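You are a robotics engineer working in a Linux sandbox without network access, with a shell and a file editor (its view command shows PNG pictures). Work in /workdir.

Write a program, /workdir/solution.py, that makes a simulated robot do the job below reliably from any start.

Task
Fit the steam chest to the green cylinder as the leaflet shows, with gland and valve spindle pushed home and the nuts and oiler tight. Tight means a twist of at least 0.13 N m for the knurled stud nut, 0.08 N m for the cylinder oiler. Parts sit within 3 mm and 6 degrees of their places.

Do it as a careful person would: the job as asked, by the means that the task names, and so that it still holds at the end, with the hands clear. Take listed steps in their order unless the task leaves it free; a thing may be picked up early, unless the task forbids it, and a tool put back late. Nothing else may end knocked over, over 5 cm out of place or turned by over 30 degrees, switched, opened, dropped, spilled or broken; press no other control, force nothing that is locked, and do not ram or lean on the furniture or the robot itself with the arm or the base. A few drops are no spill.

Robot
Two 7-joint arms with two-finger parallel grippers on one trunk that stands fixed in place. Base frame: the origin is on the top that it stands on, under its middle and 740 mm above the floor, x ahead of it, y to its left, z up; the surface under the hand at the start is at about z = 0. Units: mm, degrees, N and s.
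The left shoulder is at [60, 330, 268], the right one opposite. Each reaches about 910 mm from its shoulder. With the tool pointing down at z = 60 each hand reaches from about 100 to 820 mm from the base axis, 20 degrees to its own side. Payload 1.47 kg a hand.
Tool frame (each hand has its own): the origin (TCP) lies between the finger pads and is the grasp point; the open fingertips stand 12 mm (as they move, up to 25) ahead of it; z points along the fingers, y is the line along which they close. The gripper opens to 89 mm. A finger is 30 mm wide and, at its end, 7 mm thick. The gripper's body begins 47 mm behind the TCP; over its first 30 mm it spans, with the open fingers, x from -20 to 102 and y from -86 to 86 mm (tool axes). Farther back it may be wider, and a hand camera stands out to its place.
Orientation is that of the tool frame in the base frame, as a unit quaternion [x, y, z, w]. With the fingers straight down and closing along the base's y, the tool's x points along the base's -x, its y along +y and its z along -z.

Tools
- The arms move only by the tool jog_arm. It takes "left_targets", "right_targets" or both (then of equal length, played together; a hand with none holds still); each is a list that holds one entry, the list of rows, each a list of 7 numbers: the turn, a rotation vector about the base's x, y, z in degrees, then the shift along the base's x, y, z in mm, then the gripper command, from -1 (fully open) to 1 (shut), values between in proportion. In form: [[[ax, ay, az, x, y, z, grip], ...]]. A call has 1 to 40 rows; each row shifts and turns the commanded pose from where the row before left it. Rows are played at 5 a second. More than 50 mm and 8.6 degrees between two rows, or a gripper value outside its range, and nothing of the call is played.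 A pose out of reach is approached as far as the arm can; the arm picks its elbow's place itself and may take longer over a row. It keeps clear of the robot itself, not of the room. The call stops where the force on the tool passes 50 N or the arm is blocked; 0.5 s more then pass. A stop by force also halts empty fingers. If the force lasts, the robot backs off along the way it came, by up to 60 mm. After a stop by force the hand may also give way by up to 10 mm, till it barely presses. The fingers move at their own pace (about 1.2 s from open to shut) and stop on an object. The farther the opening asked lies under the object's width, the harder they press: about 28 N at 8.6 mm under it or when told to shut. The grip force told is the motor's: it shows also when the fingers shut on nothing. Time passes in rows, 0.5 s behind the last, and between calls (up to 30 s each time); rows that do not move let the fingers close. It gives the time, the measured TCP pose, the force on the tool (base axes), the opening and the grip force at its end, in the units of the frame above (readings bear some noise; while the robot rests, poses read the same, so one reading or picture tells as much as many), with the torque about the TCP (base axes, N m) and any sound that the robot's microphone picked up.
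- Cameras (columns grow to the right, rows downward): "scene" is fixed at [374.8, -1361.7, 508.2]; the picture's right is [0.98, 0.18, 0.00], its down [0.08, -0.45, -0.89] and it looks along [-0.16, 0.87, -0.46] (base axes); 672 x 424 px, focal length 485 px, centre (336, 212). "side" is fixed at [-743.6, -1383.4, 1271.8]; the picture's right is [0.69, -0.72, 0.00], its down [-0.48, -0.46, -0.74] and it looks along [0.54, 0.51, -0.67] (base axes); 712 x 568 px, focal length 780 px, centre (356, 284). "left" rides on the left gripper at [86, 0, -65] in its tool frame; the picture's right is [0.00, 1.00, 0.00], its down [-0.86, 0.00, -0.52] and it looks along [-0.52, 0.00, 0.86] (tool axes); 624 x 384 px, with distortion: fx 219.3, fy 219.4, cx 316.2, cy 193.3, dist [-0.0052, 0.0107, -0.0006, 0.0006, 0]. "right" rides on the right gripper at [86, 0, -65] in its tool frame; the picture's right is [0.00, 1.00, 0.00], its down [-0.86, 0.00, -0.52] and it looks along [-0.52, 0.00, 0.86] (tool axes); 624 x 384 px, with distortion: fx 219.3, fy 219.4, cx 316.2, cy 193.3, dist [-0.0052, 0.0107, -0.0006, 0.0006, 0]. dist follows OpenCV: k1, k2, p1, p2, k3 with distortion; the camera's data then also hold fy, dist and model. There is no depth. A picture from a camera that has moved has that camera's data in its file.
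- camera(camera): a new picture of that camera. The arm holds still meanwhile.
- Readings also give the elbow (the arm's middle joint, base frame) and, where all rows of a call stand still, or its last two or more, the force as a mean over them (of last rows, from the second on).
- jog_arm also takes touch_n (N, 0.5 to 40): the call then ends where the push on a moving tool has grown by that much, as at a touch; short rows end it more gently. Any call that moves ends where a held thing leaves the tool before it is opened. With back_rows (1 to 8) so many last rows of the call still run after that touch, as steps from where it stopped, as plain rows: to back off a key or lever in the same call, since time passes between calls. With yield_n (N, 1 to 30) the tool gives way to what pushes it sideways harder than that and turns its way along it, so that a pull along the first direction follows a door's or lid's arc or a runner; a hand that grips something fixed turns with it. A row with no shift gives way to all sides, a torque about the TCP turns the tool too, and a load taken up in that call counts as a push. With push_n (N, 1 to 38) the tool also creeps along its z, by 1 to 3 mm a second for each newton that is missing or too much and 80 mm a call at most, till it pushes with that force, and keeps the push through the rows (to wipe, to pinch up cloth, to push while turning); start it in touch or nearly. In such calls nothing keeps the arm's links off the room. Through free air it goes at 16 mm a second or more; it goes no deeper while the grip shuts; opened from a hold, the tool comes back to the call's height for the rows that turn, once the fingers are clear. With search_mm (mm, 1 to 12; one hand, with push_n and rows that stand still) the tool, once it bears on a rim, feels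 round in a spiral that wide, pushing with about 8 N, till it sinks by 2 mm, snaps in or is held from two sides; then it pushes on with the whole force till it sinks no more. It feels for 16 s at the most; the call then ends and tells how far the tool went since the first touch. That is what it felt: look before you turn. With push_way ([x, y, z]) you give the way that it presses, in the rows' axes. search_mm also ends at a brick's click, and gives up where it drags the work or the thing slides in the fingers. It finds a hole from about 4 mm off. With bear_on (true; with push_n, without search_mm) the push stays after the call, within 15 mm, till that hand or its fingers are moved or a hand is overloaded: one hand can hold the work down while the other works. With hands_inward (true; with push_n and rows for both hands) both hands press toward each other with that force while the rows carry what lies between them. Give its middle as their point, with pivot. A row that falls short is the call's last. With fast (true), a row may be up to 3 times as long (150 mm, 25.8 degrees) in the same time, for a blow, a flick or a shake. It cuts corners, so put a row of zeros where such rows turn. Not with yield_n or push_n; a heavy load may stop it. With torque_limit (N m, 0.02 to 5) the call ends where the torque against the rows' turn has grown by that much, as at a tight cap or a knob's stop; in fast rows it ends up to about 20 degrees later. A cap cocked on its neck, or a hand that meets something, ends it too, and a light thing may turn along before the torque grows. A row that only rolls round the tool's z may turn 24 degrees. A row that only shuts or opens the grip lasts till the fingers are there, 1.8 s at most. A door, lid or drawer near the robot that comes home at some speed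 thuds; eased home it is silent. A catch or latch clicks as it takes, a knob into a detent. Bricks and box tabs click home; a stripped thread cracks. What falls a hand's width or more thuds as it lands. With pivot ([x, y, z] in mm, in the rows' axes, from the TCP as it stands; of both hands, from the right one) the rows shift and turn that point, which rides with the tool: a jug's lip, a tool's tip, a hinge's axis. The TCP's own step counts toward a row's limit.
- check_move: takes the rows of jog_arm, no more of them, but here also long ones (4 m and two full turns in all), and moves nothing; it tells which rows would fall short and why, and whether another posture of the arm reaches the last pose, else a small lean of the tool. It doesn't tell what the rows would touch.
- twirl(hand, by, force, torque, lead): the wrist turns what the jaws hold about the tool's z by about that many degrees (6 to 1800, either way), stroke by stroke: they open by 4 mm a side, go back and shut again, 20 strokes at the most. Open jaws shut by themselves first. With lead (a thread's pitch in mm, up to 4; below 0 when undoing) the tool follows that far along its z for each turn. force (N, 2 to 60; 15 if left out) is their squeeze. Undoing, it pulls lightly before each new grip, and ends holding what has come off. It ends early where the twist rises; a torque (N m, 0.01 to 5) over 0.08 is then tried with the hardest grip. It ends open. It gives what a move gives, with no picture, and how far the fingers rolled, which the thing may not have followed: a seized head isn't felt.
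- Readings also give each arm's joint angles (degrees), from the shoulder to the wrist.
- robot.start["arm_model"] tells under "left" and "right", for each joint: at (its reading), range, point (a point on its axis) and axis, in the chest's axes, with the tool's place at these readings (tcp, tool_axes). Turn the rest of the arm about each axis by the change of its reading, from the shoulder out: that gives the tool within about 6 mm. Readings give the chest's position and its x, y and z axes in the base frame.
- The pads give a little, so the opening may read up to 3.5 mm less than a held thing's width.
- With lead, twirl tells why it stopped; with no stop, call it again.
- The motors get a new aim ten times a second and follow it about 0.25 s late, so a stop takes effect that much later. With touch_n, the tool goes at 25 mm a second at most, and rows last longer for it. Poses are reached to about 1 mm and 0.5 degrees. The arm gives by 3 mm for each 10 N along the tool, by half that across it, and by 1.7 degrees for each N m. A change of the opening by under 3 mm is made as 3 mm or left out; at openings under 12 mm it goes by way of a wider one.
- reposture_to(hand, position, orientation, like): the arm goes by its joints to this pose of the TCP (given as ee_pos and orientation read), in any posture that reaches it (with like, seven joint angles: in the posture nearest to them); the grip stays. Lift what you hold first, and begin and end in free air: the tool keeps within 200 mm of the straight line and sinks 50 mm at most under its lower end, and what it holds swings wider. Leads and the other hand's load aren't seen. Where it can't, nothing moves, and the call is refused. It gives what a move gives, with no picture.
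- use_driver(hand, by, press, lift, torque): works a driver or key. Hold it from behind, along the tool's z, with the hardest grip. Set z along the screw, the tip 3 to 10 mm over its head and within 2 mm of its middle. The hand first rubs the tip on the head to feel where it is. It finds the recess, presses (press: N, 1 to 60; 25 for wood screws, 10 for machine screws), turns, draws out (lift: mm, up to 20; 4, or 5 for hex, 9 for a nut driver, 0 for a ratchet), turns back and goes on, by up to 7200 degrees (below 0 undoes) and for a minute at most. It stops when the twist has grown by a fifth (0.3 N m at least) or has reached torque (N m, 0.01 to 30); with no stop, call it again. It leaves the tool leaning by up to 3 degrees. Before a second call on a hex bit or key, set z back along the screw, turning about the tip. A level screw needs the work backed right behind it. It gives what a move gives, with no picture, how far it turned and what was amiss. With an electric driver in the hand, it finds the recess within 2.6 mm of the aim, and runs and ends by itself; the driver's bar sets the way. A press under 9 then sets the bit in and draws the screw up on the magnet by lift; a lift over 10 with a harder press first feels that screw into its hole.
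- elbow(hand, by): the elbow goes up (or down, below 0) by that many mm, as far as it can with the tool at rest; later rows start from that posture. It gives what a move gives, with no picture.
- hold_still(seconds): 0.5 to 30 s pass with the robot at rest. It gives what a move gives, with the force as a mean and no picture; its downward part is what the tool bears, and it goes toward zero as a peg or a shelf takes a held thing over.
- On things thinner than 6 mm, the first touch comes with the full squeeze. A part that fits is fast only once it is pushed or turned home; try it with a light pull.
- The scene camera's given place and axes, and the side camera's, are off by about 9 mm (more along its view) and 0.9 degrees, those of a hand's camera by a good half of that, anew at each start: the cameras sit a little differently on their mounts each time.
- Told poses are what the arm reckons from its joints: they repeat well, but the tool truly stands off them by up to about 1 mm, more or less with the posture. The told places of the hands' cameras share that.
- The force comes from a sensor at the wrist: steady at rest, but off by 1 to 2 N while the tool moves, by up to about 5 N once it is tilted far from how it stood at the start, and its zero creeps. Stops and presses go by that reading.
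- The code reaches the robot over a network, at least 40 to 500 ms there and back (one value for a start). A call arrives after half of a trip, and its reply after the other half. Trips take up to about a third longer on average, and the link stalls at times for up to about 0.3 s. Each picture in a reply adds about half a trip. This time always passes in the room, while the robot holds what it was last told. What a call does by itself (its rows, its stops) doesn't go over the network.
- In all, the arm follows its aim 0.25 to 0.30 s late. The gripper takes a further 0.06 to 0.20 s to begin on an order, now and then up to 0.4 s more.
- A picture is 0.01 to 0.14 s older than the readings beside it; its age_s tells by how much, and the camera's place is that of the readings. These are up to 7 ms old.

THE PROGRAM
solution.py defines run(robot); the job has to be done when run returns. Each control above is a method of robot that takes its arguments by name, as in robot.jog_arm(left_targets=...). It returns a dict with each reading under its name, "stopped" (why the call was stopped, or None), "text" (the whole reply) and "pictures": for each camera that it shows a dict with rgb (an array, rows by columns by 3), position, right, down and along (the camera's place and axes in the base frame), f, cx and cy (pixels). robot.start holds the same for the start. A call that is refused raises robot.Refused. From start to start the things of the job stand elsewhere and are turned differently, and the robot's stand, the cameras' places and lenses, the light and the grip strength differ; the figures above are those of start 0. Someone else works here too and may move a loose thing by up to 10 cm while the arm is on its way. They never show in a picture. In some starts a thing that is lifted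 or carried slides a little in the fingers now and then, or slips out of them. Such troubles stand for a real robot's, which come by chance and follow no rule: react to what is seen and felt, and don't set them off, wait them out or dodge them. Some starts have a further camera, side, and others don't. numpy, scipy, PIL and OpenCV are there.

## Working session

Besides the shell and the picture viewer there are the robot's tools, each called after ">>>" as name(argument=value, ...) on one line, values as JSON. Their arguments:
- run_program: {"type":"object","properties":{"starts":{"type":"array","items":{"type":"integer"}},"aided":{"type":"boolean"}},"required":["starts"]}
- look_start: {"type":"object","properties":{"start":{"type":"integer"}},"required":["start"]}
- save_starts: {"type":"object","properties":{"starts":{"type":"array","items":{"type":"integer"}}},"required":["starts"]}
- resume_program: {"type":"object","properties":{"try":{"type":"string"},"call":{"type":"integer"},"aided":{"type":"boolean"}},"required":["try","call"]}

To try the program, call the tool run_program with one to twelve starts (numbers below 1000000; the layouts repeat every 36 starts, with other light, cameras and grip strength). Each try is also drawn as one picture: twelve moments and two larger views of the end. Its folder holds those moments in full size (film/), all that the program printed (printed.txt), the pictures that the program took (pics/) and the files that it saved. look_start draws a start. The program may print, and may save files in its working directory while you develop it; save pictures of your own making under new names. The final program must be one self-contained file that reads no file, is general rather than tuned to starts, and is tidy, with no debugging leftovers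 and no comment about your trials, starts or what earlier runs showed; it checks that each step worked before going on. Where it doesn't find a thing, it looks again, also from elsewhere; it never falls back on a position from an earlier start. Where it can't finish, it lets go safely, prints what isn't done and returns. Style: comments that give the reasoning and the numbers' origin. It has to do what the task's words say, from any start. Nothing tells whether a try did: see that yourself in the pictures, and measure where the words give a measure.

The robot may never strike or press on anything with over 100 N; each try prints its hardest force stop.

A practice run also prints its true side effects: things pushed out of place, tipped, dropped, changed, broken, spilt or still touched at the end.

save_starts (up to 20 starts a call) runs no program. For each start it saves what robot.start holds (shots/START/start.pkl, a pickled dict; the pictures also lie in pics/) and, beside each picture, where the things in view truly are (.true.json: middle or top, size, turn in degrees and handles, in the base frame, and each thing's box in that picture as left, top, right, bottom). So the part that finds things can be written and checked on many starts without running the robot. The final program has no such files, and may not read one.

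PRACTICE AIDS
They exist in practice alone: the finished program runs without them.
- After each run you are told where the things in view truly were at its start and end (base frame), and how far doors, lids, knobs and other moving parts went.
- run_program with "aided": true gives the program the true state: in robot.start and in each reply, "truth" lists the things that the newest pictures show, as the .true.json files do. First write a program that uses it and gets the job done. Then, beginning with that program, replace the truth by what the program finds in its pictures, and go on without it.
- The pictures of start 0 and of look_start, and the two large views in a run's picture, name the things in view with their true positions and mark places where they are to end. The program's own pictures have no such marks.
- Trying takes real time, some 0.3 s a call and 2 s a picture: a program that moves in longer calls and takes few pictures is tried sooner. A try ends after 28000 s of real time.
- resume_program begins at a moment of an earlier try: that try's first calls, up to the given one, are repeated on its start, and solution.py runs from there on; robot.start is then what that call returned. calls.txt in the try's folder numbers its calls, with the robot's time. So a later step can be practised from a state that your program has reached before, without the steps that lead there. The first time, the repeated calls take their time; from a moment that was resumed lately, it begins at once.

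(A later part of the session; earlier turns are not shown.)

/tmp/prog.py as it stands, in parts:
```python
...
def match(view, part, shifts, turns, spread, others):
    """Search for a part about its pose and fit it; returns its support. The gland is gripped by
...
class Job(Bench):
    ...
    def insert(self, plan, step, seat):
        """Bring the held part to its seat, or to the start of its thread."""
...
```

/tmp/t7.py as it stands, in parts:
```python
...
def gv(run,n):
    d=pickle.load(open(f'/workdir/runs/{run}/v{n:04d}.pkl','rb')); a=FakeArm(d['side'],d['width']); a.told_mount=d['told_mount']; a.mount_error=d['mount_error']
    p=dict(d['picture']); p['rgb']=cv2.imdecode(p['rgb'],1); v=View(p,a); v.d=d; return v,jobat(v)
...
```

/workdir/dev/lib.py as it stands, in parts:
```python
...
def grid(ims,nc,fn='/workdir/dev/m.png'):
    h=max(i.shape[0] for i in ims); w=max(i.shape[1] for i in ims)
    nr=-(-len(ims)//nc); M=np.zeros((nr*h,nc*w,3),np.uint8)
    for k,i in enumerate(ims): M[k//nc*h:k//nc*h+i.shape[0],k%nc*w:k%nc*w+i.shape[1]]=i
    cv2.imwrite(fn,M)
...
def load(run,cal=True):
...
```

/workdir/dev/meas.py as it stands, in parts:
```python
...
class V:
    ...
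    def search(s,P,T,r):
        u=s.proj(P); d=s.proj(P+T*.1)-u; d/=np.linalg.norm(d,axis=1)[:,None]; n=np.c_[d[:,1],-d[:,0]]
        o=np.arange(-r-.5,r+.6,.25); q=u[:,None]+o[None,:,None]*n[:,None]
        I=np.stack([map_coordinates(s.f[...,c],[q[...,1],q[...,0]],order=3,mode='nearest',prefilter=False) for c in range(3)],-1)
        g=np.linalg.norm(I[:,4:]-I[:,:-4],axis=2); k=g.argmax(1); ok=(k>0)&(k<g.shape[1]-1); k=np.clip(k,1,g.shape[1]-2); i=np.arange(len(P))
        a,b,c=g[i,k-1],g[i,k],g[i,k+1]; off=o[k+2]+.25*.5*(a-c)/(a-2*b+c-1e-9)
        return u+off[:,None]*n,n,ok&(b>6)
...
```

```bash
cd /workdir; grep "# \|====" runs/062_start1122/log.txt | awk '/===== 4 /{f=1} f' | grep -v "assembly" | cut -c1-200 | head -70; python - <<'E'
import pickle,glob,numpy as np
last=None
for f in sorted(glob.glob('/workdir/runs/062_start1122/v*.pkl')):
    d=pickle.load(open(f,'rb')); t={x['name']:x for x in d['truth'] or []}
    if 'steam chest' in t and t['steam chest']['centre'][2]>80:
        c=np.array(t['steam chest']['centre']); r=[(np.array(t[k]['centre'])-c).round().tolist() if k in t else None for k in ('brass gland','valve spindle','slide valve')]
        if r!=last: print(f[-8:-4],c,r)
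        last=r
E
```

```text
===== 4 the gland cpu 50 real 468
   # seated valve [-1.29  0.08  0.07] 0.0587441954438111 1.0 0.08
   # grasp gland (array([0., 1., 0.]), 23)  [ 282.79 -322.11   26.9  -132.66    0.      0.  ] 0.0
   # slide gland 10.0 [-0.1  -0.6   0.2   0.   -0.02 -0.02]
   # slide gland -0.7 [ 0.1  -0.8   0.2  -0.06  0.    0.  ]
   # eased -0.6 [ 0.4  -2.8   0.2  -0.09 -0.01  0.  ]
   # seated gland [-0.04  0.31 -0.26] 0.2137986002496635 1.0 0.48
===== 5 the valve spindle cpu 55 real 536
   # grasp spindle (array([ 0.  , -0.94,  0.34]), 15)  [ 262.06 -225.57   38.31   58.18   18.75   21.17] 0.0
   # slide spindle -0.8 [-0.2  -1.1   0.5   0.08 -0.06 -0.05]
   # eased -0.9 [-0.2  -1.    0.8   0.08 -0.04 -0.01]
   # seated spindle [ 0.14 -0.38 -0.33] 0.43860217443690075 0.65 0.61
===== 6 the second gasket cpu 59 real 614
   # grasp gasket (array([0., 1., 0.]), 58)  [347.52 350.19  37.23 -65.03   0.     0.  ] 5.497702764355054
   # slide gasket 23.6 [-0.2  -0.6  -0.5  -0.04  0.03  0.02]
   # slide gasket 4.3 [ 0.2  -0.3   0.9   0.01  0.07 -0.02]
   # seated gasket [-0.73  0.62  0.13] 0.4399477253856678 0.97 0.13
===== 7 the cover cpu 63 real 680
   # grasp cover (array([0., 1., 0.]), 58)  [414.42  61.07  23.73  86.4    0.     0.  ] 0.0
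   # slide cover 22.7 [-0.2  -0.1  -0.3   0.03 -0.04 -0.01]
   # slide cover 0.9 [-0.1  -0.9   0.2  -0.01 -0.03 -0.04]
   # seated cover [-0.74  0.56 -0.21] 0.23807863021693146 0.91 0.88
===== 8 nut 1 cpu 66 real 737
   # grasp nut (array([-0.87, -0.5 ,  0.  ]), 17.6)  [196.81 -21.71  27.   129.     0.     0.  ] 0.0
   # slide nut 13.4 [-0.1   0.1   0.2   0.   -0.02  0.  ]
   # slide nut 4.5 [ 0.7  -0.4   0.8   0.    0.02  0.01]
   # seated nut [ 0.14  0.1  -0.19] 0.4555525054522157 0.87 0.88
===== 9 nut 2 cpu 70 real 1119
   # grasp nut (array([-0.5 ,  0.87,  0.  ]), 17.6)  [ 367.09 -120.26   27.     35.99    0.      0.  ] 0.0
   # slide nut 12.5 [ 0.1   0.2   0.    0.05  0.01 -0.01]
   # slide nut 4.7 [ 0.5   0.    0.7   0.02  0.03 -0.01]
   # seated nut [ 0.04  0.22 -0.37] 0.3336776082571473 0.85 0.91
===== 10 nut 3 cpu 76 real 1460
   # grasp nut (array([-0.17,  0.98,  0.  ]), 17.6)  [ 156.16 -118.63   27.     -0.01    0.      0.  ] 0.0
   # slide nut 12.8 [0.2  0.4  0.1  0.01 0.02 0.  ]
   # slide nut 4.1 [ 0.5   0.6   0.3  -0.03  0.02  0.  ]
   # seated nut [ 0.14 -0.26  1.59] 0.15130770007429 0.83 0.81
===== 11 nut 4 cpu 83 real 1809
   # grasp nut (array([-0.17, -0.98,  0.  ]), 17.6)  [ 202.45 -188.34   27.      7.99    0.      0.  ] 0.0
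   # slide nut 12.2 [ 0.4  -0.6  -0.2  -0.01 -0.01  0.  ]
   # slide nut 4.3 [ 0.9  -0.4   0.9  -0.02 -0.04  0.  ]
   # seated nut [-0.25 -0.12  0.97] 0.2781918706754383 0.93 0.87
===== 12 the oiler cpu 91 real 2218
   # grasp oiler (array([-0.26,  0.97,  0.  ]), 25.6)  [ 195.38 -388.7    33.31   92.26  -52.31   24.98] 0.0
   # grasp oiler (array([-0.26,  0.97,  0.  ]), 25.6)  [ 360.5  -284.48   38.37  -69.      0.      0.  ] 0.0
   # slide oiler 6.9 [ 0.1  -0.2  -0.2   0.03  0.01 -0.01]
   # slide oiler 3.4 [-0.5   0.2   1.1   0.02  0.04  0.  ]
   # seated oiler [-0.41 -0.12  0.17] 0.7188677582301777 0.89 0.78
   # seated spindle [27.43  0.18 -0.17] 0.06833505789441743 0.07 0.05
   # seated spindle [ 8.65  0.14 -0.31] 0.12131047800388413 0.11 0.11
   # seated spindle [26.62  0.23 -0.52] 0.08302354797913439 0.07 0.01
   # seated spindle [ 9.66  0.31 -0.1 ] 0.5672267337182334 0.16 0.15
===== 12 the valve spindle cpu 101 real 2483
   # slide spindle -1.9 [ 0.2   0.    0.1   0.01  0.03 -0.01]
   # eased -15.8 [0.1  0.   0.   0.   0.01 0.  ]
   # seated spindle [30.09 -0.22 -0.05] 0.30974835001753254 0.29 0.2
   # seated spindle [18.76  0.58  0.01] 0.09910355220706489 0.14 0.02
   # seated spindle [ 9.61 -0.46 -0.08] 0.23829824854611473 0.1 0.07
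   # seated spindle [22.92  0.27 -0.6 ] 0.06129079623689683 0.08 0.02
   # SETBACK the spindle is not in its place
===== 12 the valve spindle cpu 103 real 2517
   # slide spindle -2.5 [-0.1   0.   -0.1   0.01 -0.02  0.  ]
   # eased -17.4 [-0.1  -0.1   0.    0.02 -0.03  0.  ]
   # seated spindle [29.8  -0.24 -0.11] 0.24475436191674238 0.32 0.2
   # seated spindle [13.89  0.23 -0.1 ] 0.3645959735197535 0.18 0.06
   # seated spindle [20.6  -0.02 -0.36] 0.5304392247077648 0.19 0.02
   # seated spindle [22.38  0.06 -0.45] 0.1659119783257859 0.05 0.01
   # SETBACK the spindle is not in its place
===== 12 the valve spindle cpu 107 real 2557
   # slide spindle -2.8 [ 0.4  -0.2  -0.1   0.03  0.05 -0.01]
0114 [297.  29. 157.] [[-2.0, -338.0, -147.0], [-12.0, -193.0, -132.0], [-1.0, -12.0, -68.0]]
0133 [297.  16.  93.] [[-2.0, -325.0, -83.0], [-12.0, -180.0, -68.0], [-1.0, 1.0, -4.0]]
0151 [297.  16.  93.] [[-1.0, -73.0, 64.0], [-12.0, -180.0, -68.0], [-1.0, 1.0, -4.0]]
0157 [297.  16.  93.] [[0.0, -67.0, -1.0], [-12.0, -180.0, -68.0], [-1.0, 1.0, -4.0]]
0174 [296.  16.  93.] [[0.0, -50.0, -1.0], [-11.0, -180.0, -68.0], [0.0, 1.0, -4.0]]
0187 [296.  16.  93.] [[0.0, -50.0, -1.0], [1.0, 17.0, 76.0], [0.0, 1.0, -4.0]]
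0193 [296.  16.  93.] [[0.0, -50.0, -1.0], [-1.0, -133.0, -2.0], [0.0, 1.0, -4.0]]
0207 [296.  16.  93.] [[0.0, -49.0, -1.0], [0.0, -23.0, -1.0], [0.0, 1.0, -4.0]]
0295 [296.  14.  93.] [[-1.0, -95.0, -24.0], [0.0, -70.0, -13.0], [0.0, 2.0, -4.0]]
0329 [296.  14.  93.] [[0.0, -98.0, -25.0], [0.0, -73.0, -14.0], [0.0, 2.0, -4.0]]
0361 [296.  14.  93.] [[0.0, -101.0, -26.0], [0.0, -76.0, -15.0], [0.0, 2.0, -4.0]]
0394 [295.  14.  93.] [[1.0, -103.0, -27.0], [1.0, -79.0, -16.0], [1.0, 2.0, -4.0]]
0442 [296.  14.  93.] [[1.0, -105.0, -28.0], [0.0, -81.0, -17.0], [0.0, 2.0, -4.0]]
```

```bash
cd /workdir; awk '$1>=205 && $1<=296 || /# grasp|=====/' runs/062_start1122/log.txt | awk '/^205 |^206 |^207 /{f=1} /^296 /{f=0} f' | grep -v check | cut -c1-190; python - <<'E'
import pickle,glob,numpy as np
for f in sorted(glob.glob('/workdir/runs/062_start1122/v02*.pkl')):
    d=pickle.load(open(f,'rb')); t={x['name']:x for x in d['truth'] or []}
    print(f[-8:-4],[np.round(t[k]['centre']).tolist() if k in t else None for k in ('steam chest','brass gland','valve spindle')])
E
```

```text
206 411s jog_a r 2  [296.9 -29.1 183.8  89.9  20.   -0.3] e [-0.   3.  -0.1] F [-0.1, -0.3, 0.0] T [0.04, 0.0, 0.0] w 88.8 J7 92.8 el 502  
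207 camera right
===== 6 the second gasket cpu 59 real 614
209 419s jog_a r 22  [ 160.4 -690.3  299.9  120.     0.3    0. ] e [ 0.4 -0.3 -0.1] F [-0.2, -0.4, 0.0] T [0.05, -0.01, -0.01] w 88.8 J7 -6.8 el 558  
210 420s jog_a l 1  [ 160.8  690.9  300.3 -120.1   -0.     0.2] e [0.6 0.4 0. ] F [-0.1, 0.3, -0.4] T [-0.04, -0.03, 0.02] w 71.5 J7 29.3 el 438  
212 425s jog_a l 15  [348.4 351.2  92.3 -66.1  -0.3   0.3] e [0.3 0.1 0.1] F [0.1, 0.1, -0.2] T [-0.01, 0.02, 0.0] w 71.5 J7 126.5 el 551  
213 camera left
215 427s jog_a l 1  [347.4 350.9  92.  -65.1   0.1   0.2] e [-0.1  0.7 -0.2] F [0.1, 0.4, -0.5] T [-0.06, 0.02, 0.01] w 71.5 J7 126.9 el 550  
   # grasp gasket (array([0., 1., 0.]), 58)  [347.52 350.19  37.23 -65.03   0.     0.  ] 5.497702764355054
216 431s jog_a l 14 {'touch_n': 6} [347.4 350.8  37.8 -65.1   0.1   0.2] e [-0.1  0.6  0.6] F [0.2, 0.4, -0.3] T [-0.05, 0.03, 0.01] w 71.5 J7 123.1 el 563  
217 432s jog_a l 1  [347.4 350.7  38.  -65.1   0.1   0.2] e [-0.1  0.4  0.7] F [0.3, 0.2, 0.1] T [0.0, 0.01, 0.01] w 58.0 J7 123.2 el 563  
218 434s jog_a l 2  [348.  350.6  43.9 -65.1   0.1   0.2] e [0.5 0.3 0.6] F [0.1, 0.3, -1.3] T [-0.04, 0.01, 0.01] w 58.0 J7 123.8 el 562  
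219 435s jog_a l 4  [347.9 351.   69.8 -65.1   0.1   0.2] e [0.4 0.7 0.5] F [0.1, 0.3, -0.9] T [-0.03, 0.01, 0.01] w 58.0 J7 126.4 el 557  
221 442s jog_a l 28  [297.2  58.9 186.2  89.8   0.    0. ] e [ 0.4 -0.6  0.3] F [0.1, 0.4, -1.1] T [-0.07, 0.03, 0.01] w 58.0 J7 -23.0 el 546  
222 camera left
223 444s jog_a l 3  [297.2  14.6 185.9  90.5   0.2  -0. ] e [ 0.2 -0.6 -0.1] F [0.1, 0.4, -1.3] T [-0.05, 0.02, 0.01] w 58.0 J7 -24.2 el 558  
224 446s jog_a l 7 {'touch_n': 5} [297.5  15.2 151.6  90.4   0.2  -0. ] e [0.5 0.  0.2] F [0.2, 0.2, -1.2] T [-0.03, 0.03, 0.01] w 58.0 J7 -25.7 el 561  
225 447s jog_a l 1  [297.5  15.2 151.8  90.5   0.2  -0. ] e [0.8 0.  0.4] F [0.1, 0.3, -1.2] T [-0.04, 0.02, 0.01] w 58.0 J7 -25.7 el 561  
226 448s jog_a l 1  [296.4  15.1 151.4  90.4   0.2  -0. ] e [ 0.  -0.1 -0. ] F [0.2, 0.3, -1.2] T [-0.04, 0.04, 0.01] w 58.0 J7 -25.5 el 560  
227 449s jog_a l 1  [296.4  15.  151.5  90.5   0.2  -0. ] e [-0.5 -0.2  0.1] F [0.1, 0.2, -1.2] T [-0.03, 0.01, 0.01] w 58.0 J7 -25.6 el 560  
228 451s jog_a l 19 {'touch_n': 3} [296.3  14.9 146.9  90.5   0.    0. ] e [-0.6 -0.3 18.1] F [0.3, -0.8, -1.7] T [-0.05, 0.08, 0.03] w 58.0 J7 -26.0 el 561 stopped in row 6 (left hand): the
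229 452s jog_a l 1  [296.3  14.9 147.   90.5   0.    0. ] e [-0.   0.2  0.1] F [-0.1, -0.4, -1.7] T [-0.07, 0.04, 0.03] w 58.0 J7 -26.0 el 561  
230 458s jog_a l 24 {'push_n': 3, 'push_way': [-0.0, 0.0, -1.0]} [296.4  14.6 127.7  90.4  -0.3   0. ] e [  0.1  -0.1 -19.2] F [-2.5, -2.7, -0.9] T [-0.13, 0.06, 0.07] w 58.0 J7 -28.3 el 562
231 459s jog_a l 1  [296.4  14.6 127.7  90.4  -0.2   0. ] e [0.6 0.5 0. ] F [-0.2, -0.7, -0.6] T [-0.01, 0.08, 0.0] w 58.0 J7 -28.3 el 562  
232 460s jog_a l 16 {'touch_n': 3} [296.4  14.6 127.7  90.4  -0.2   0. ] e [ 0.6  0.4 18.1] F [0.3, -0.1, -0.3] T [-0.02, 0.08, -0.01] w 58.0 J7 -28.3 el 562 stopped in row 2 (left hand): th
233 462s jog_a l 1  [296.4  14.6 127.6  90.5  -0.2   0. ] e [ 0.   0.  -0.1] F [0.2, 0.1, -0.7] T [0.0, 0.03, 0.01] w 70.0 J7 -28.3 el 562  
234 463s jog_a l 3  [296.8  15.3 137.6  90.4  -0.2   0. ] e [ 0.4  0.7 -0.1] F [0.0, 0.2, -0.7] T [-0.03, 0.01, 0.01] w 70.0 J7 -27.3 el 562  
235 464s jog_a l 3  [296.7  14.8 172.7  90.4  -0.2   0. ] e [0.3 0.2 0. ] F [0.5, 0.2, -0.9] T [-0.03, 0.08, 0.01] w 70.0 J7 -24.9 el 559  
237 466s jog_a l 2  [295.6  61.4 186.3  90.8  -0.3  -0.2] e [-0.1  1.1  0.1] F [0.3, 0.4, -0.6] T [-0.03, 0.05, 0.01] w 88.8 J7 -22.1 el 545  
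238 camera left
===== 7 the cover cpu 63 real 680
239 469s jog_a l 1  [295.8  61.  186.2  90.9  -0.1  -0.1] e [ 0.2 -0.4 -0.1] F [0.3, 0.2, -0.4] T [-0.02, 0.04, 0.01] w 72.0 J7 -22.2 el 546  
241 471s jog_a l 6  [415.2  59.6  78.4  85.5   0.4   0.1] e [ 0.3 -0.9 -0.3] F [-0.2, 0.4, -0.3] T [-0.05, -0.02, 0.01] w 72.0 J7 -74.4 el 537  
242 camera left
244 475s jog_a l 3  [414.4  60.7  78.5  86.5   0.3   0. ] e [-0.  -0.4 -0.2] F [0.1, 0.3, -0.5] T [-0.03, 0.02, 0.01] w 72.0 J7 -73.3 el 538  
   # grasp cover (array([0., 1., 0.]), 58)  [414.42  61.07  23.73  86.4    0.     0.  ] 0.0
245 478s jog_a l 14 {'touch_n': 6} [414.4  60.8  24.2  86.5   0.3   0. ] e [-0.  -0.3  0.5] F [0.3, 0.3, -0.4] T [-0.05, 0.05, 0.01] w 72.0 J7 -81.3 el 515  
246 480s jog_a l 1  [414.4  60.7  24.4  86.5   0.3   0.5] e [-0.  -0.3  0.5] F [-0.1, 0.3, 1.2] T [-0.06, 0.22, 0.03] w 58.0 J7 -81.4 el 515  
247 481s jog_a l 2  [414.6  60.9  28.8  86.5   0.3   0.5] e [ 0.2 -0.1 -1.1] F [0.5, 0.2, -3.9] T [-0.03, 0.06, 0.01] w 58.0 J7 -80.8 el 517  
248 483s jog_a l 4  [414.   60.9  55.7  86.5   0.3   0.5] e [-0.4 -0.1 -0.2] F [0.3, 0.0, -4.0] T [0.01, 0.05, 0.0] w 58.0 J7 -77.6 el 528  
250 485s jog_a l 6  [295.7  61.  189.1  90.6  -0.1  -0.2] e [0.1 0.6 0.5] F [0.3, 0.0, -3.7] T [-0.01, 0.05, 0.0] w 58.0 J7 -20.4 el 542  
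251 camera left
252 487s jog_a l 3  [297.1  15.8 189.4  90.6  -0.1   0.4] e [ 0.4 -0.9  0.7] F [0.3, 0.1, -3.6] T [-0.02, 0.05, 0.01] w 58.0 J7 -23.0 el 556  
253 489s jog_a l 7 {'touch_n': 5} [296.8  16.8 157.7  90.6  -0.1   0.4] e [ 0.1  0.1 -0. ] F [0.4, 0.0, -3.8] T [-0.01, 0.06, 0.01] w 58.0 J7 -24.8 el 559  
254 491s jog_a l 24 {'touch_n': 3} [296.7  16.5 154.4  90.6  -0.1   0.4] e [-0.  -0.2 24.7] F [0.2, -0.1, -4.1] T [0.02, 0.02, 0.0] w 58.0 J7 -24.5 el 559 stopped in row 6 (left hand): the f
255 497s jog_a l 24 {'push_n': 3, 'push_way': [0.0, 0.0, -1.0]} [296.3  16.2 134.1  90.4  -0.4   0.1] e [ -0.4  -0.3 -20.3] F [-1.3, -2.6, -3.3] T [-0.06, 0.06, -0.05] w 58.0 J7 -26.5 el 561
256 498s jog_a l 1  [296.3  16.1 133.   90.5  -0.3   0.2] e [-0.1  0.1 -1.1] F [-0.1, -0.8, -3.5] T [-0.06, 0.01, -0.03] w 58.0 J7 -26.4 el 561  
257 499s jog_a l 21 {'touch_n': 3} [296.2  16.1 132.6  90.6  -0.2   0.1] e [-0.2  0.1 23.2] F [0.3, -0.9, -3.6] T [-0.02, 0.03, -0.03] w 58.0 J7 -26.5 el 561 stopped in row 3 (left hand): th
258 500s jog_a l 1  [296.2  16.1 132.6  90.6  -0.2   0.1] e [0. 0. 0.] F [-0.1, 0.1, -0.5] T [-0.01, 0.0, 0.0] w 69.5 J7 -26.5 el 561  
259 502s jog_a l 3  [296.7  16.4 143.5  90.5  -0.3   0.2] e [0.5 0.3 0.9] F [0.2, 0.1, -0.5] T [0.0, 0.03, 0.01] w 69.5 J7 -25.6 el 560  
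260 503s jog_a l 3  [296.8  16.2 178.   90.5  -0.2   0.1] e [0.5 0.1 0.4] F [0.1, 0.2, -0.5] T [-0.03, 0.02, 0.01] w 69.5 J7 -23.6 el 557  
262 505s jog_a l 2  [295.5  60.6 187.8  90.6   0.1   0.1] e [ 0.2  0.3 -0.2] F [-0.1, -0.1, -0.5] T [0.01, 0.0, 0.01] w 88.8 J7 -21.0 el 543  
263 camera left
===== 8 nut 1 cpu 66 real 737
264 509s jog_a l 1  [295.9  60.5 187.9  90.6   0.2   0.2] e [ 0.4 -0.1  0.1] F [0.1, 0.0, -0.6] T [0.0, 0.01, 0.0] w 31.2 J7 -21.0 el 543  
266 512s jog_a l 9  [197.6 -20.9  82.3 129.9   0.    0. ] e [-0.  -0.1  0.3] F [0.1, 0.3, -0.8] T [-0.04, 0.01, 0.01] w 31.2 J7 20.7 el 563  
267 camera left
269 515s jog_a l 3  [196.9 -22.4  82.1 128.9  -0.    0.1] e [ 0.1 -0.7  0.1] F [0.3, 0.1, -0.6] T [-0.01, 0.05, 0.01] w 31.2 J7 19.6 el 563  
   # grasp nut (array([-0.87, -0.5 ,  0.  ]), 17.6)  [196.81 -21.71  27.   129.     0.     0.  ] 0.0
270 519s jog_a l 14 {'touch_n': 6} [197.1 -21.5  27.5 129.    0.1   0. ] e [0.3 0.2 0.5] F [0.2, 0.1, -0.4] T [-0.01, 0.03, 0.01] w 31.2 J7 9.5 el 552  
271 520s jog_a l 1  [197.1 -21.5  27.6 129.    0.    0. ] e [0.2 0.2 0.5] F [0.1, 0.4, -0.3] T [-0.03, 0.01, 0.01] w 17.5 J7 9.5 el 552  
272 522s jog_a l 2  [196.9 -21.8  33.2 129.    0.1   0. ] e [ 0.  -0.1  0.1] F [0.1, -0.1, -0.8] T [0.0, 0.01, 0.0] w 17.5 J7 10.8 el 553  
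273 523s jog_a l 4  [196.7 -21.3  60.  129.    0.1   0.2] e [-0.2  0.4  0.9] F [0.0, 0.1, -0.8] T [0.0, 0.01, 0.0] w 17.5 J7 16.6 el 560  
275 528s jog_a l 16  [356.5  -2.2 196.7  30.9   0.1  -0. ] e [-0.2 -0.7  0.6] F [-0.2, 0.3, -0.7] T [-0.03, -0.01, 0.0] w 17.5 J7 -96.4 el 562  
276 camera left
277 530s jog_a l 3  [318.1 -25.7 196.4  30.9  -0.2   0.2] e [-0.5 -0.6  0.1] F [0.1, 0.1, -0.9] T [-0.02, 0.03, 0.0] w 17.5 J7 -89.6 el 562  
278 532s jog_a l 7 {'touch_n': 5} [318.4 -24.9 161.6  31.   -0.5  -0.2] e [-0.2  0.2  0. ] F [0.1, 0.2, -0.6] T [-0.02, 0.02, 0.01] w 17.5 J7 -93.8 el 562  
279 534s jog_a l 11 {'touch_n': 3} [318.3 -25.7 157.   31.   -0.5  -0.2] e [-0.2 -0.7  8.4] F [0.0, 0.3, -0.4] T [-0.02, 0.0, 0.01] w 17.5 J7 -94.7 el 561 stopped in row 6 (left hand): the f
280 540s jog_a l 24 {'push_n': 3, 'push_way': [-0.0, -0.0, -1.0]} [318.1 -25.7 148.1  30.7  -0.5   0. ] e [-0.2  0.  -8.9] F [-0.7, 2.3, 5.7] T [0.0, 0.05, 0.02] w 17.5 J7 -96.2 el 561  
281 541s jog_a l 1  [318.1 -25.7 148.1  30.7  -0.5   0. ] e [-0.  -0.4  0. ] F [-0.7, 2.4, 5.8] T [-0.01, 0.04, 0.02] w 17.5 J7 -96.2 el 561  
282 542s jog_a l 8 {'touch_n': 3} [318.1 -25.7 148.1  30.7  -0.3  -0. ] e [-0.  -0.4  8.4] F [0.8, -0.2, 0.2] T [-0.02, 0.04, 0.02] w 17.5 J7 -96.2 el 561 stopped in row 3 (left hand): the f
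283 603s twirl l  {'by': 1200, 'force': 20, 'torque': 0.14, 'lead': 0.8} [317.2 -26.  145.8 -23.7  -0.6   0.2] e [-0.9 -0.3 -2.3] F [0.0, 0.2, -0.7] T [-0.03, 0.02, 0.01] w 27.5 J7 -149.4 el
284 673s twirl l  {'by': 1200, 'force': 20, 'torque': 0.14, 'lead': 0.8} [318.  -26.9 142.4 -24.2  -0.4   0.4] e [ 0.8 -0.9 -3.4] F [-0.3, 0.3, -0.7] T [-0.05, -0.03, 0.0] w 27.5 J7 -149.3 e
285 674s jog_a l 1  [317.9 -25.2 144.7 -24.2  -0.2  -0. ] e [-0.2  0.5  0.6] F [0.0, 0.2, -0.7] T [-0.03, 0.02, 0.0] w 27.5 J7 -150.0 el 560  
286 698s twirl l  {'by': 1200, 'force': 20, 'torque': 0.14, 'lead': 0.8} [317.3 -26.9 143.9  92.3  -0.3   0.2] e [-0.8 -1.2 -0.2] F [0.0, 0.2, -0.7] T [-0.03, 0.01, 0.0] w 26.8 J7 -33.7 el 5
287 699s jog_a l 1  [318.5 -25.8 143.9  92.3  -0.3   0.2] e [ 0.4 -0.1 -0.2] F [0.2, 0.2, -0.8] T [-0.02, 0.02, 0.01] w 26.8 J7 -33.9 el 560  
288 714s twirl l  {'by': 45, 'force': 20, 'torque': 0.19, 'lead': 0.8} [317.3 -26.2 143.7  75.1   0.1   0.1] e [-0.8 -0.5 -0.4] F [0.2, 0.1, -0.5] T [-0.01, 0.05, 0.0] w 28.0 J7 -50.5 el 560
289 726s twirl l  {'by': 45, 'force': 20, 'torque': 0.15, 'lead': 0.8} [317.3 -26.2 143.5  71.9  -0.    0.2] e [ 0.   0.  -0.2] F [0.2, 0.2, -0.6] T [-0.03, 0.05, 0.0] w 27.5 J7 -53.6 el 560
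290 727s jog_a l 1  [317.4 -26.2 143.5  71.9  -0.    0.2] e [0.1 0.  0. ] F [0.3, 0.2, -0.5] T [-0.03, 0.05, 0.0] w 39.5 J7 -53.6 el 560  
291 728s jog_a l 3  [317.3 -26.  153.6  71.9  -0.    0.2] e [-0.   0.2  0.1] F [0.2, 0.0, -0.9] T [0.0, 0.02, 0.0] w 39.5 J7 -54.1 el 561  
292 730s jog_a l 3  [317.6 -25.5 188.8  71.9   0.    0. ] e [0.2 0.7 0.3] F [0.3, 0.2, -0.5] T [-0.02, 0.05, 0.01] w 39.5 J7 -55.5 el 563  
294 732s jog_a l 6  [355.9  -2.3 196.9  31.   -0.1  -0.1] e [ 0.4 -0.2  0.4] F [-0.1, 0.1, -0.5] T [-0.01, -0.01, 0.01] w 88.8 J7 -101.9 el 563  
295 camera left
===== 9 nut 2 cpu 70 real 1119
0207 [[296.0, 16.0, 93.0], [296.0, -33.0, 92.0], [296.0, -7.0, 92.0]]
0213 [[296.0, 16.0, 93.0], [296.0, -33.0, 92.0], [296.0, -7.0, 92.0]]
0222 [[296.0, 16.0, 93.0], [296.0, -33.0, 92.0], [296.0, -7.0, 92.0]]
0238 [[296.0, 16.0, 93.0], [296.0, -33.0, 92.0], [296.0, -7.0, 92.0]]
0242 [[296.0, 16.0, 93.0], [296.0, -33.0, 92.0], [296.0, -7.0, 92.0]]
0251 [[296.0, 16.0, 93.0], [296.0, -33.0, 92.0], [296.0, -7.0, 92.0]]
0263 [[296.0, 16.0, 93.0], [296.0, -33.0, 92.0], [296.0, -7.0, 92.0]]
0267 [[296.0, 16.0, 93.0], [296.0, -33.0, 92.0], [296.0, -7.0, 92.0]]
0276 [[296.0, 16.0, 93.0], [296.0, -33.0, 92.0], [296.0, -7.0, 92.0]]
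0295 [[296.0, 14.0, 93.0], [295.0, -81.0, 69.0], [296.0, -56.0, 80.0]]
0299 [[296.0, 14.0, 93.0], [295.0, -81.0, 69.0], [296.0, -56.0, 80.0]]
```

```bash
cd /workdir; ls runs/062_start1122/film | head -20; cat > /tmp/g3.py <<'E'
import sys; sys.path.insert(0,'/tmp')
from t7 import *
ims=[]
for n in map(int,sys.argv[2:]):
    v,j=gv(sys.argv[1],n); im=v.rgb.copy(); cv2.putText(im,str(n),(5,20),0,.6,(255,0,0),2); ims.append(im)
grid(ims,2)
E
python /tmp/g3.py 062_start1122 276 295 299 329; grep -n "^28[3-9] " runs/062_start1122/log.txt | cut -c150-500
```

```text
00_0s.png
01_47s.png
02_84s.png
03_158s.png
04_221s.png
05_318s.png
06_444s.png
07_714s.png
08_1120s.png
09_1376s.png
10_1653s.png
11_1873s.png
.7] T [-0.03, 0.02, 0.01] w 27.5 J7 -149.4 el 560  ['fingers rolled: 954.0', 'strokes: 7']
0.7] T [-0.05, -0.03, 0.0] w 27.5 J7 -149.3 el 560  ['fingers rolled: 1080.0', 'strokes: 7']

.7] T [-0.03, 0.01, 0.0] w 26.8 J7 -33.7 el 560 the twist at the wrist rose to the torque asked for ['fingers rolled: 109.0', 'strokes: 3']

] T [-0.01, 0.05, 0.0] w 28.0 J7 -50.5 el 560  ['fingers rolled: 45.0', 'strokes: 2']
] T [-0.03, 0.05, 0.0] w 27.5 J7 -53.6 el 560 the twist at the wrist rose to the torque asked for ['fingers rolled: 1.0', 'strokes: 2']
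```

View /workdir/dev/m.png

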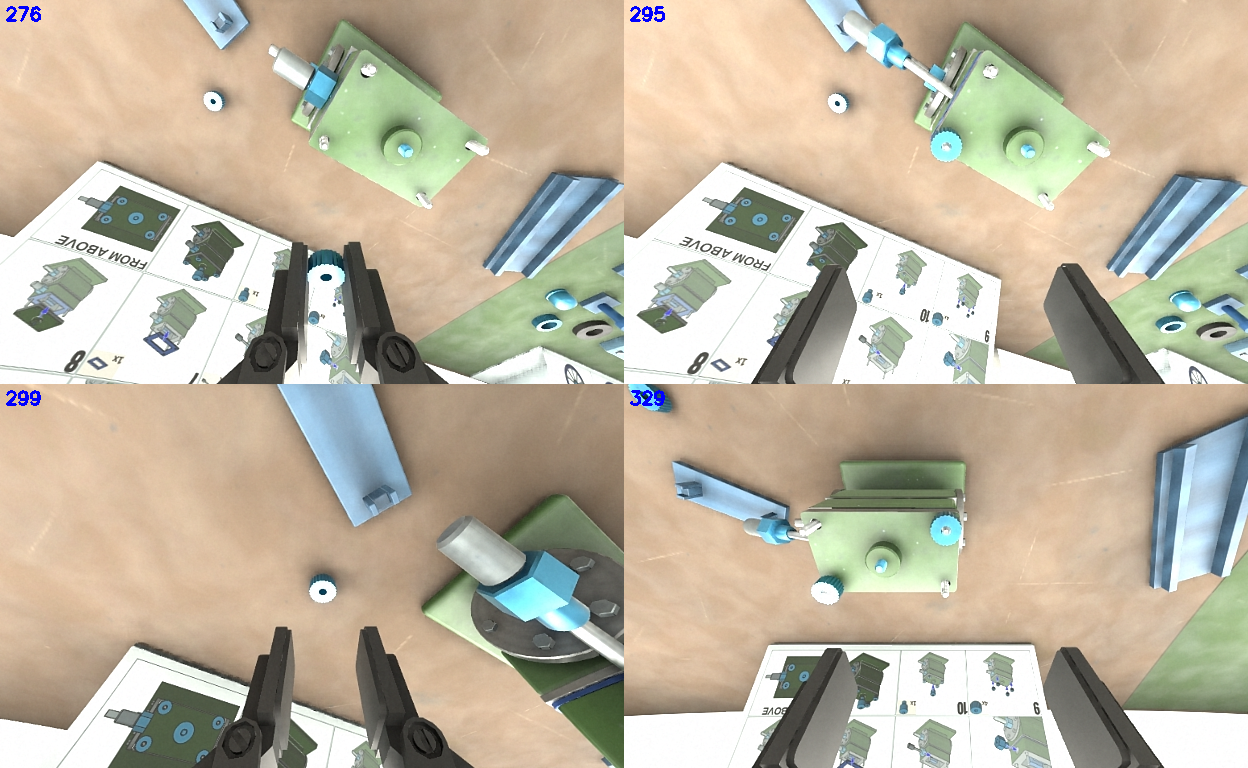

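```bash
cd /workdir; cat > /tmp/g4.py <<'E'
import pickle,glob,numpy as np,re,sys
for run in sorted(glob.glob('/workdir/runs/0[56]*')):
    try: L=open(run+'/log.txt').read().split('\n')
    except: continue
    marks=[]; n=0
    for l in L:
        m=re.match(r'(\d+) ',l)
        if m: n=int(m[1])
        if l.startswith('====='): marks.append((n,l.split(' cpu')[0][6:]))
    if not any('nut 2' in m[1] for m in marks): continue
    out=[]; last=None
    for f in sorted(glob.glob(run+'/v*.pkl')):
        k=int(f[-8:-4]); st=[m[1] for m in marks if m[0]<k]
        if not st or not re.search('nut|oiler|cover|second',st[-1]): continue
        d=pickle.load(open(f,'rb')); t={x['name']:x for x in d['truth'] or []}
        if all(x in t for x in ('steam chest','brass gland','valve spindle')):
            c=np.array(t['steam chest']['centre']); r=np.array([c[1]-t[x]['centre'][1]-o for x,o in (('brass gland',49.5),('valve spindle',23))])
            if last is None or np.abs(r-last).max()>1.6: out.append(f"{st[-1].split(' ',1)[1]}:{r[0]:.0f},{r[1]:.0f}"); last=r
    print(run[-14:],out[1:],flush=True)
E
python /tmp/g4.py; sed -n 170,275p src/a_shapes.py
```

```text
uns/050_start9 ['the oiler:2,2']
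ns/053_start11 []
ns/054_start11 []
uns/054_start2 []
ns/054_start34 []
/059_start1010 ['the oiler:2,2']
/059_start1030 []
/059_start1033 []
/059_start1043 []
/060_start1081 ['nut 4:0,1']
/060_start1083 []
/060_start1085 []
/060_start1088 []
/060_start1094 []
/060_start1097 []
/061_start1092 []
/062_start1120 []
/062_start1122 ['nut 1:46,47', 'nut 2:48,50', 'nut 3:52,53', 'nut 4:54,56', 'the oiler:56,58']
/062_start1123 []
/062_start1125 []
/062_start1126 ['the oiler:2,2']
/062_start1127 ['the oiler:2,1']
/062_start1129 ['nut 4:2,1']
/062_start1131 []
/062_start1132 []
/062_start1134 []
/062_start1135 []
            pairs = {pair for face in ConvexHull(corners).simplices
                     for pair in itertools.combinations(sorted(face), 2)}
            for a, b in (corners[list(pair)] for pair in pairs):
                t = self.stations(norm(b - a), max(4, norm(b - a) / 12))
                points.append(a + (b - a) * t[:, None])
        return np.unique(np.vstack(points).round(1), axis=0)

    def surface(self):
        """Points scattered evenly over the outside: their places, normals and colours' numbers,
        and for each of the DIRECTIONS, which of them show from there."""
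        rng = np.random.default_rng(0)
        hulls = [(COLOURS.index(colour) + 1, ConvexHull(c)) for colour, c, _ in self.solids]
        numbers, faces, normals = map(np.array, zip(*(
            (number, hull.points[face], plane[:3]) for number, hull in hulls
            for face, plane in zip(hull.simplices, hull.equations))))
        areas = norm(np.cross(faces[:, 1] - faces[:, 0], faces[:, 2] - faces[:, 0]), axis=1)
        chosen = np.searchsorted(np.cumsum(areas), self.stations(400, 1) * areas.sum())
        points = np.einsum("nc,ncx->nx", rng.dirichlet((1, 1, 1), len(chosen)), faces[chosen])
        shown = np.array([~self.hides(self.middle + 250 * way, points + 0.3 * normals[chosen], 0)
                          for way in DIRECTIONS])
        outside = shown.any(0)
        return points[outside], normals[chosen][outside], numbers[chosen][outside], shown[:, outside]

    def outline(self, eye):
        """Points and directions of all edges, hidden or not, for a viewer at eye."""
        centre, axis = self.turned[:, :3], self.turned[:, 3:6]
        radius, slope = self.turned[:, 6:7], self.turned[:, 7:]
        along = ((eye - centre) * axis).sum(1, keepdims=True)
        across = eye - centre - along * axis
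        # The line of sight grazes a cone where the cosine from the viewer's side is this.
        cosine = (radius + slope * along) / np.maximum(norm(across, axis=1, keepdims=True), 1e-6)
        grazed = np.abs(cosine[:, 0]) < 0.95
        sine = np.sqrt(np.maximum(1 - cosine ** 2, 0))
        rows = [self.edges.copy()]
        if self.thickness:
            # Where a thin wall faces the viewer, the plate ends at its lower edge.
            facing = ((eye - self.edges[:, :3]) * np.cross(self.edges[:, 3:], Z)).sum(1) > 0
            rows[0][facing, 2] -= self.thickness
        if eye[2] < self.edges[:, 2].max():
            rows.append(self.underside)
        for s in (-1, 1):
            out = cosine * unit(across) + s * sine * np.cross(axis, unit(across))
            rows.append(np.c_[centre + radius * out, unit(axis + slope * out)][grazed])
        rows = np.vstack(rows)
        return rows[:, :3], rows[:, 3:]

    def hides(self, eye, points, grow):
        """Which points lie behind the shape, seen from eye, with the shape grown by grow."""
        hidden = np.zeros(len(points), bool)
        for _, _, planes in self.solids:
            outside = planes[:, :3] @ eye + planes[:, 3] - grow
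            rate = (points - eye) @ planes[:, :3].T
            rate[np.abs(rate) < 1e-9] = 1e-9
            crossing = -outside / rate
            enters = np.where(rate < 0, crossing, 0).max(1)
            leaves = np.where(rate > 0, crossing, 1).min(1)
            hidden |= np.maximum(enters, 0) < np.minimum(leaves, 1)
        return hidden


# The sizes below were measured in close pictures of the parts (where polished round ones look
# up to 1 mm thinner than they are). Each part's x is the way that the piston rod points once
# it is fitted, and its z is then up.
STUDS = [np.array([x, y, 0.0]) for x, y in ((40, 21.5), (-40, -21.5), (40, -21.5), (-40, 21.5))]
STUD_TOP = 130
SHOULDER = 113          # where a stud's thread ends, and a plate can hang
PLATE = (48, 29)        # half length and half width of the gaskets, the chest and the cover


def cylinder_shape():
    s = Shape()
    s.box("green", (-60, 60), (-50, 50), (0, 8))
    s.lathe("green", 45 * Z, X, [(-52, 32), (52, 32)], outlined=False)
    for end in (-1, 1):
        s.lathe(None, 45 * Z, X, [(52 * end, 30), (57 * end, 30)], outlined=False)
    s.lathe("brass", 45 * Z, X, [(57, 8), (69, 8)], outlined=False)
    s.lathe("steel", 45 * Z, X, [(69, 4), (100, 4)])
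    s.box("green", (-49, 49), (-30, 30), (45, 77))
    s.box("steel", (-49, 49), (-30, 30), (77, 78))
    s.rectangle((0, 0, 78), 49, 30, corner=4)
    for x, half in ((-11, 1.55), (0, 3.2), (11, 1.55)):      # the steam ports
        s.rectangle((x, 0, 78), half, 10, spacing=3)
    for stud in STUDS:
        s.lathe(None, stud, Z, [(78, 2.45), (STUD_TOP - 2, 2.5)], sides=8)
        s.circle(stud + STUD_TOP * Z, Z, 1.5)
    return s


def plate_edges(s, z):
    s.rectangle((0, 0, z), *PLATE, corner=5)
    for stud in STUDS:
        s.circle(stud + z * Z, -Z, 3.2, 12)


def gasket_shape():
    s = Shape()
    s.frame("copper", PLATE, (32, 15), (0, 2))
    plate_edges(s, 2)
    s.rectangle((0, 0, 2), 32.1, 15.15, sense=-1)
    s.thickness = 2
    return s


def valve_shape():
    s = Shape()
```

```bash
cd /workdir; grep "# \|====" runs/062_start1131/log.txt | awk '/===== 7 /{f=1} f' | grep -v "assembly" | cut -c1-220 | tail -n 62
```

```text
===== 7 the cover cpu 98 real 730
   # make_out cover (array([ 364.75, -186.71,    0.  ,   34.07,    0.  ,    0.  ]), array([1.  , 0.88, 1.  ]), False)
   # grasp cover (array([0., 1., 0.]), 58)  [ 364.07 -186.54   24.73 -146.09    0.      0.  ] 0.0
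   # SETBACK the cover slipped out of the fingers
===== 7 the cover cpu 118 real 804
   # make_out cover (array([ 351.15, -216.65,    0.  , -177.68,    0.  ,    0.  ]), array([1.  , 0.91, 1.  ]), False)
   # grasp cover (array([0., 1., 0.]), 58)  [ 350.95 -216.7    24.73 -177.76    0.      0.  ] 0.0
   # SETBACK the cover slipped out of the fingers
===== 7 the cover cpu 139 real 869
   # make_out cover (array([ 244.69, -349.25,  122.09,  -91.6 ,  -17.47,    0.23]), array([0.96, 0.64, 0.  ]), True)
   # grasp cover (array([0., 1., 0.]), 58)  [ 245.32 -343.01  149.38   88.25  -55.     -0.38] 0.0
   # slide cover 5.7 [-0.1  -0.2   0.    0.02 -0.01  0.  ]
   # slide cover 1.1 [ 0.2  -0.1   0.2  -0.02  0.01  0.01]
   # seated cover [ 0.57 -0.51  0.58] 0.5381509724632956 0.93 0.89
===== 8 nut 1 cpu 167 real 973
   # grasp nut (array([-0.5 , -0.87,  0.  ]), 17.6)  [ 343.37 -347.17   27.   -141.01    0.      0.  ] 0.0
   # grasp nut (array([-0.5 , -0.87,  0.  ]), 17.6)  [ 267.82 -585.6    28.6  -141.    -55.     -0.  ] 9.005715825767279
   # make_out nut (array([ 288.07, -618.64,    8.8 ,    2.36,   90.  ,    0.  ]), array([0.84, 0.76, 1.  ]), False)
   # grasp nut (array([0., 1., 0.]), 17.6)  [ 302.74 -618.36   30.93 -178.32   36.      0.  ] 12.664927386458846
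   # make_out nut (array([ 300.14, -637.41,    0.  ,   93.29,    0.  ,    0.  ]), array([0.97, 0.87, 1.  ]), False)
   # grasp nut (array([-0.5 ,  0.87,  0.  ]), 17.6)  [ 299.89 -637.54   28.    123.29    0.      0.  ] 0.0
   # slide nut 5.5 [-0.4   0.2   0.2   0.02 -0.03 -0.01]
   # seated nut [0.15 0.26 0.53] 0.20714796384360326 0.77 0.68
===== 9 nut 2 cpu 317 real 1558
   # grasp nut (array([-0.64, -0.77,  0.  ]), 17.6)  [ 160.83 -455.17   30.15  131.     20.      0.  ] 0.0
   # grasp nut (array([-0.77, -0.64,  0.  ]), 17.6)  [ 280.25 -576.92   27.      1.      0.      0.  ] 0.0
   # grasp nut (array([-0.77, -0.64,  0.  ]), 17.6)  [ 280.08 -575.5    27.   -140.      0.      0.  ] 0.0
   # grasp nut (array([-0.64, -0.77,  0.  ]), 17.6)  [ 279.32 -577.11   27.    134.      0.      0.  ] 0.0
   # grasp nut (array([-0.64, -0.77,  0.  ]), 17.6)  [ 279.37 -576.71   27.     53.      0.      0.  ] 0.0
   # grasp nut (array([-0.64, -0.77,  0.  ]), 17.6)  [ 279.1  -576.46   27.    143.      0.      0.  ] 0.0
   # SETBACK there is no grip from which the nut can be fitted
===== 9 nut 2 cpu 539 real 2023
   # make_out nut (array([ 279.97, -575.9 ,    0.  ,  153.56,    0.  ,    0.  ]), array([0.93, 0.87, 1.  ]), False)
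   # grasp nut (array([-0.87, -0.5 ,  0.  ]), 17.6)  [ 279.89 -575.95   27.     90.56    0.      0.  ] 0.0
   # grasp nut (array([-0.94, -0.34,  0.  ]), 17.6)  [ 279.27 -576.84   27.     26.      0.      0.  ] 0.0
   # grasp nut (array([-0.94, -0.34,  0.  ]), 17.6)  [ 279.27 -577.65   27.     65.      0.      0.  ] 0.0
   # grasp nut (array([-0.98, -0.17,  0.  ]), 17.6)  [ 279.06 -577.72   27.     16.      0.      0.  ] 0.0
   # grasp nut (array([-0.98, -0.17,  0.  ]), 17.6)  [ 279.63 -577.82   27.     55.      0.      0.  ] 0.0
   # grasp nut (array([-0.98, -0.17,  0.  ]), 17.6)  [ 279.58 -577.29   27.      7.      0.      0.  ] 0.0
   # SETBACK there is no grip from which the nut can be fitted
===== 9 nut 2 cpu 759 real 2468
   # make_out nut (array([ 279.7 , -578.  ,    0.  ,    5.53,    0.  ,    0.  ]), array([0.98, 0.88, 1.  ]), False)
   # grasp nut (array([-0.98,  0.17,  0.  ]), 17.6)  [ 279.26 -577.82   27.     85.53    0.      0.  ] 0.0
   # grasp nut (array([-0.98,  0.17,  0.  ]), 17.6)  [ 299.87 -636.89   27.    -13.      0.      0.  ] 0.0
   # grasp nut (array([-0.98,  0.17,  0.  ]), 17.6)  [ 299.44 -636.71   27.     83.      0.      0.  ] 0.0
   # grasp nut (array([-1.,  0.,  0.]), 17.6)  [ 299.56 -637.21   27.    129.      0.      0.  ] 0.0
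   # grasp nut (array([-1.,  0.,  0.]), 17.6)  [ 299.17 -637.51   27.     87.      0.      0.  ] 0.0
   # grasp nut (array([-0.98, -0.17,  0.  ]), 17.6)  [ 300.08 -637.47   27.    136.      0.      0.  ] 0.0
   # SETBACK there is no grip from which the nut can be fitted
===== 9 nut 2 cpu 1000 real 2974
   # make_out nut (array([ 299.53, -637.59,    0.  ,   43.62,    0.  ,    0.  ]), array([0.94, 0.86, 1.  ]), False)
   # grasp nut (array([-0.87,  0.5 ,  0.  ]), 17.6)  [ 299.19 -637.31   27.     97.62    0.      0.  ] 0.0
   # grasp nut (array([-0.87,  0.5 ,  0.  ]), 17.6)  [ 299.88 -637.02   27.     57.      0.      0.  ] 0.0
   # grasp nut (array([-0.94,  0.34,  0.  ]), 17.6)  [ 299.35 -636.7    27.   -116.      0.      0.  ] 0.0
   # grasp nut (array([-0.94,  0.34,  0.  ]), 17.6)  [ 299.8  -637.36   27.   -152.      0.      0.  ] 0.0
   # grasp nut (array([-0.94,  0.34,  0.  ]), 17.6)  [ 299.31 -636.84   27.     67.      0.      0.  ] 0.0
   # grasp nut (array([-0.94,  0.34,  0.  ]), 17.6)  [ 299.6  -637.67   27.    115.      0.      0.  ] 0.0
   # SETBACK there is no grip from which the nut can be fitted
===== 9 nut 2 cpu 1254 real 3454
   # make_out nut (array([ 299.69, -636.57,    0.  ,  -31.17,    0.  ,    0.  ]), array([0.97, 0.85, 1.  ]), False)
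   # grasp nut (array([-0.94, -0.34,  0.  ]), 17.6)  [ 299.47 -636.11   27.     84.83    0.      0.  ] 0.0
   # SETBACK the nut slipped out of the fingers
```

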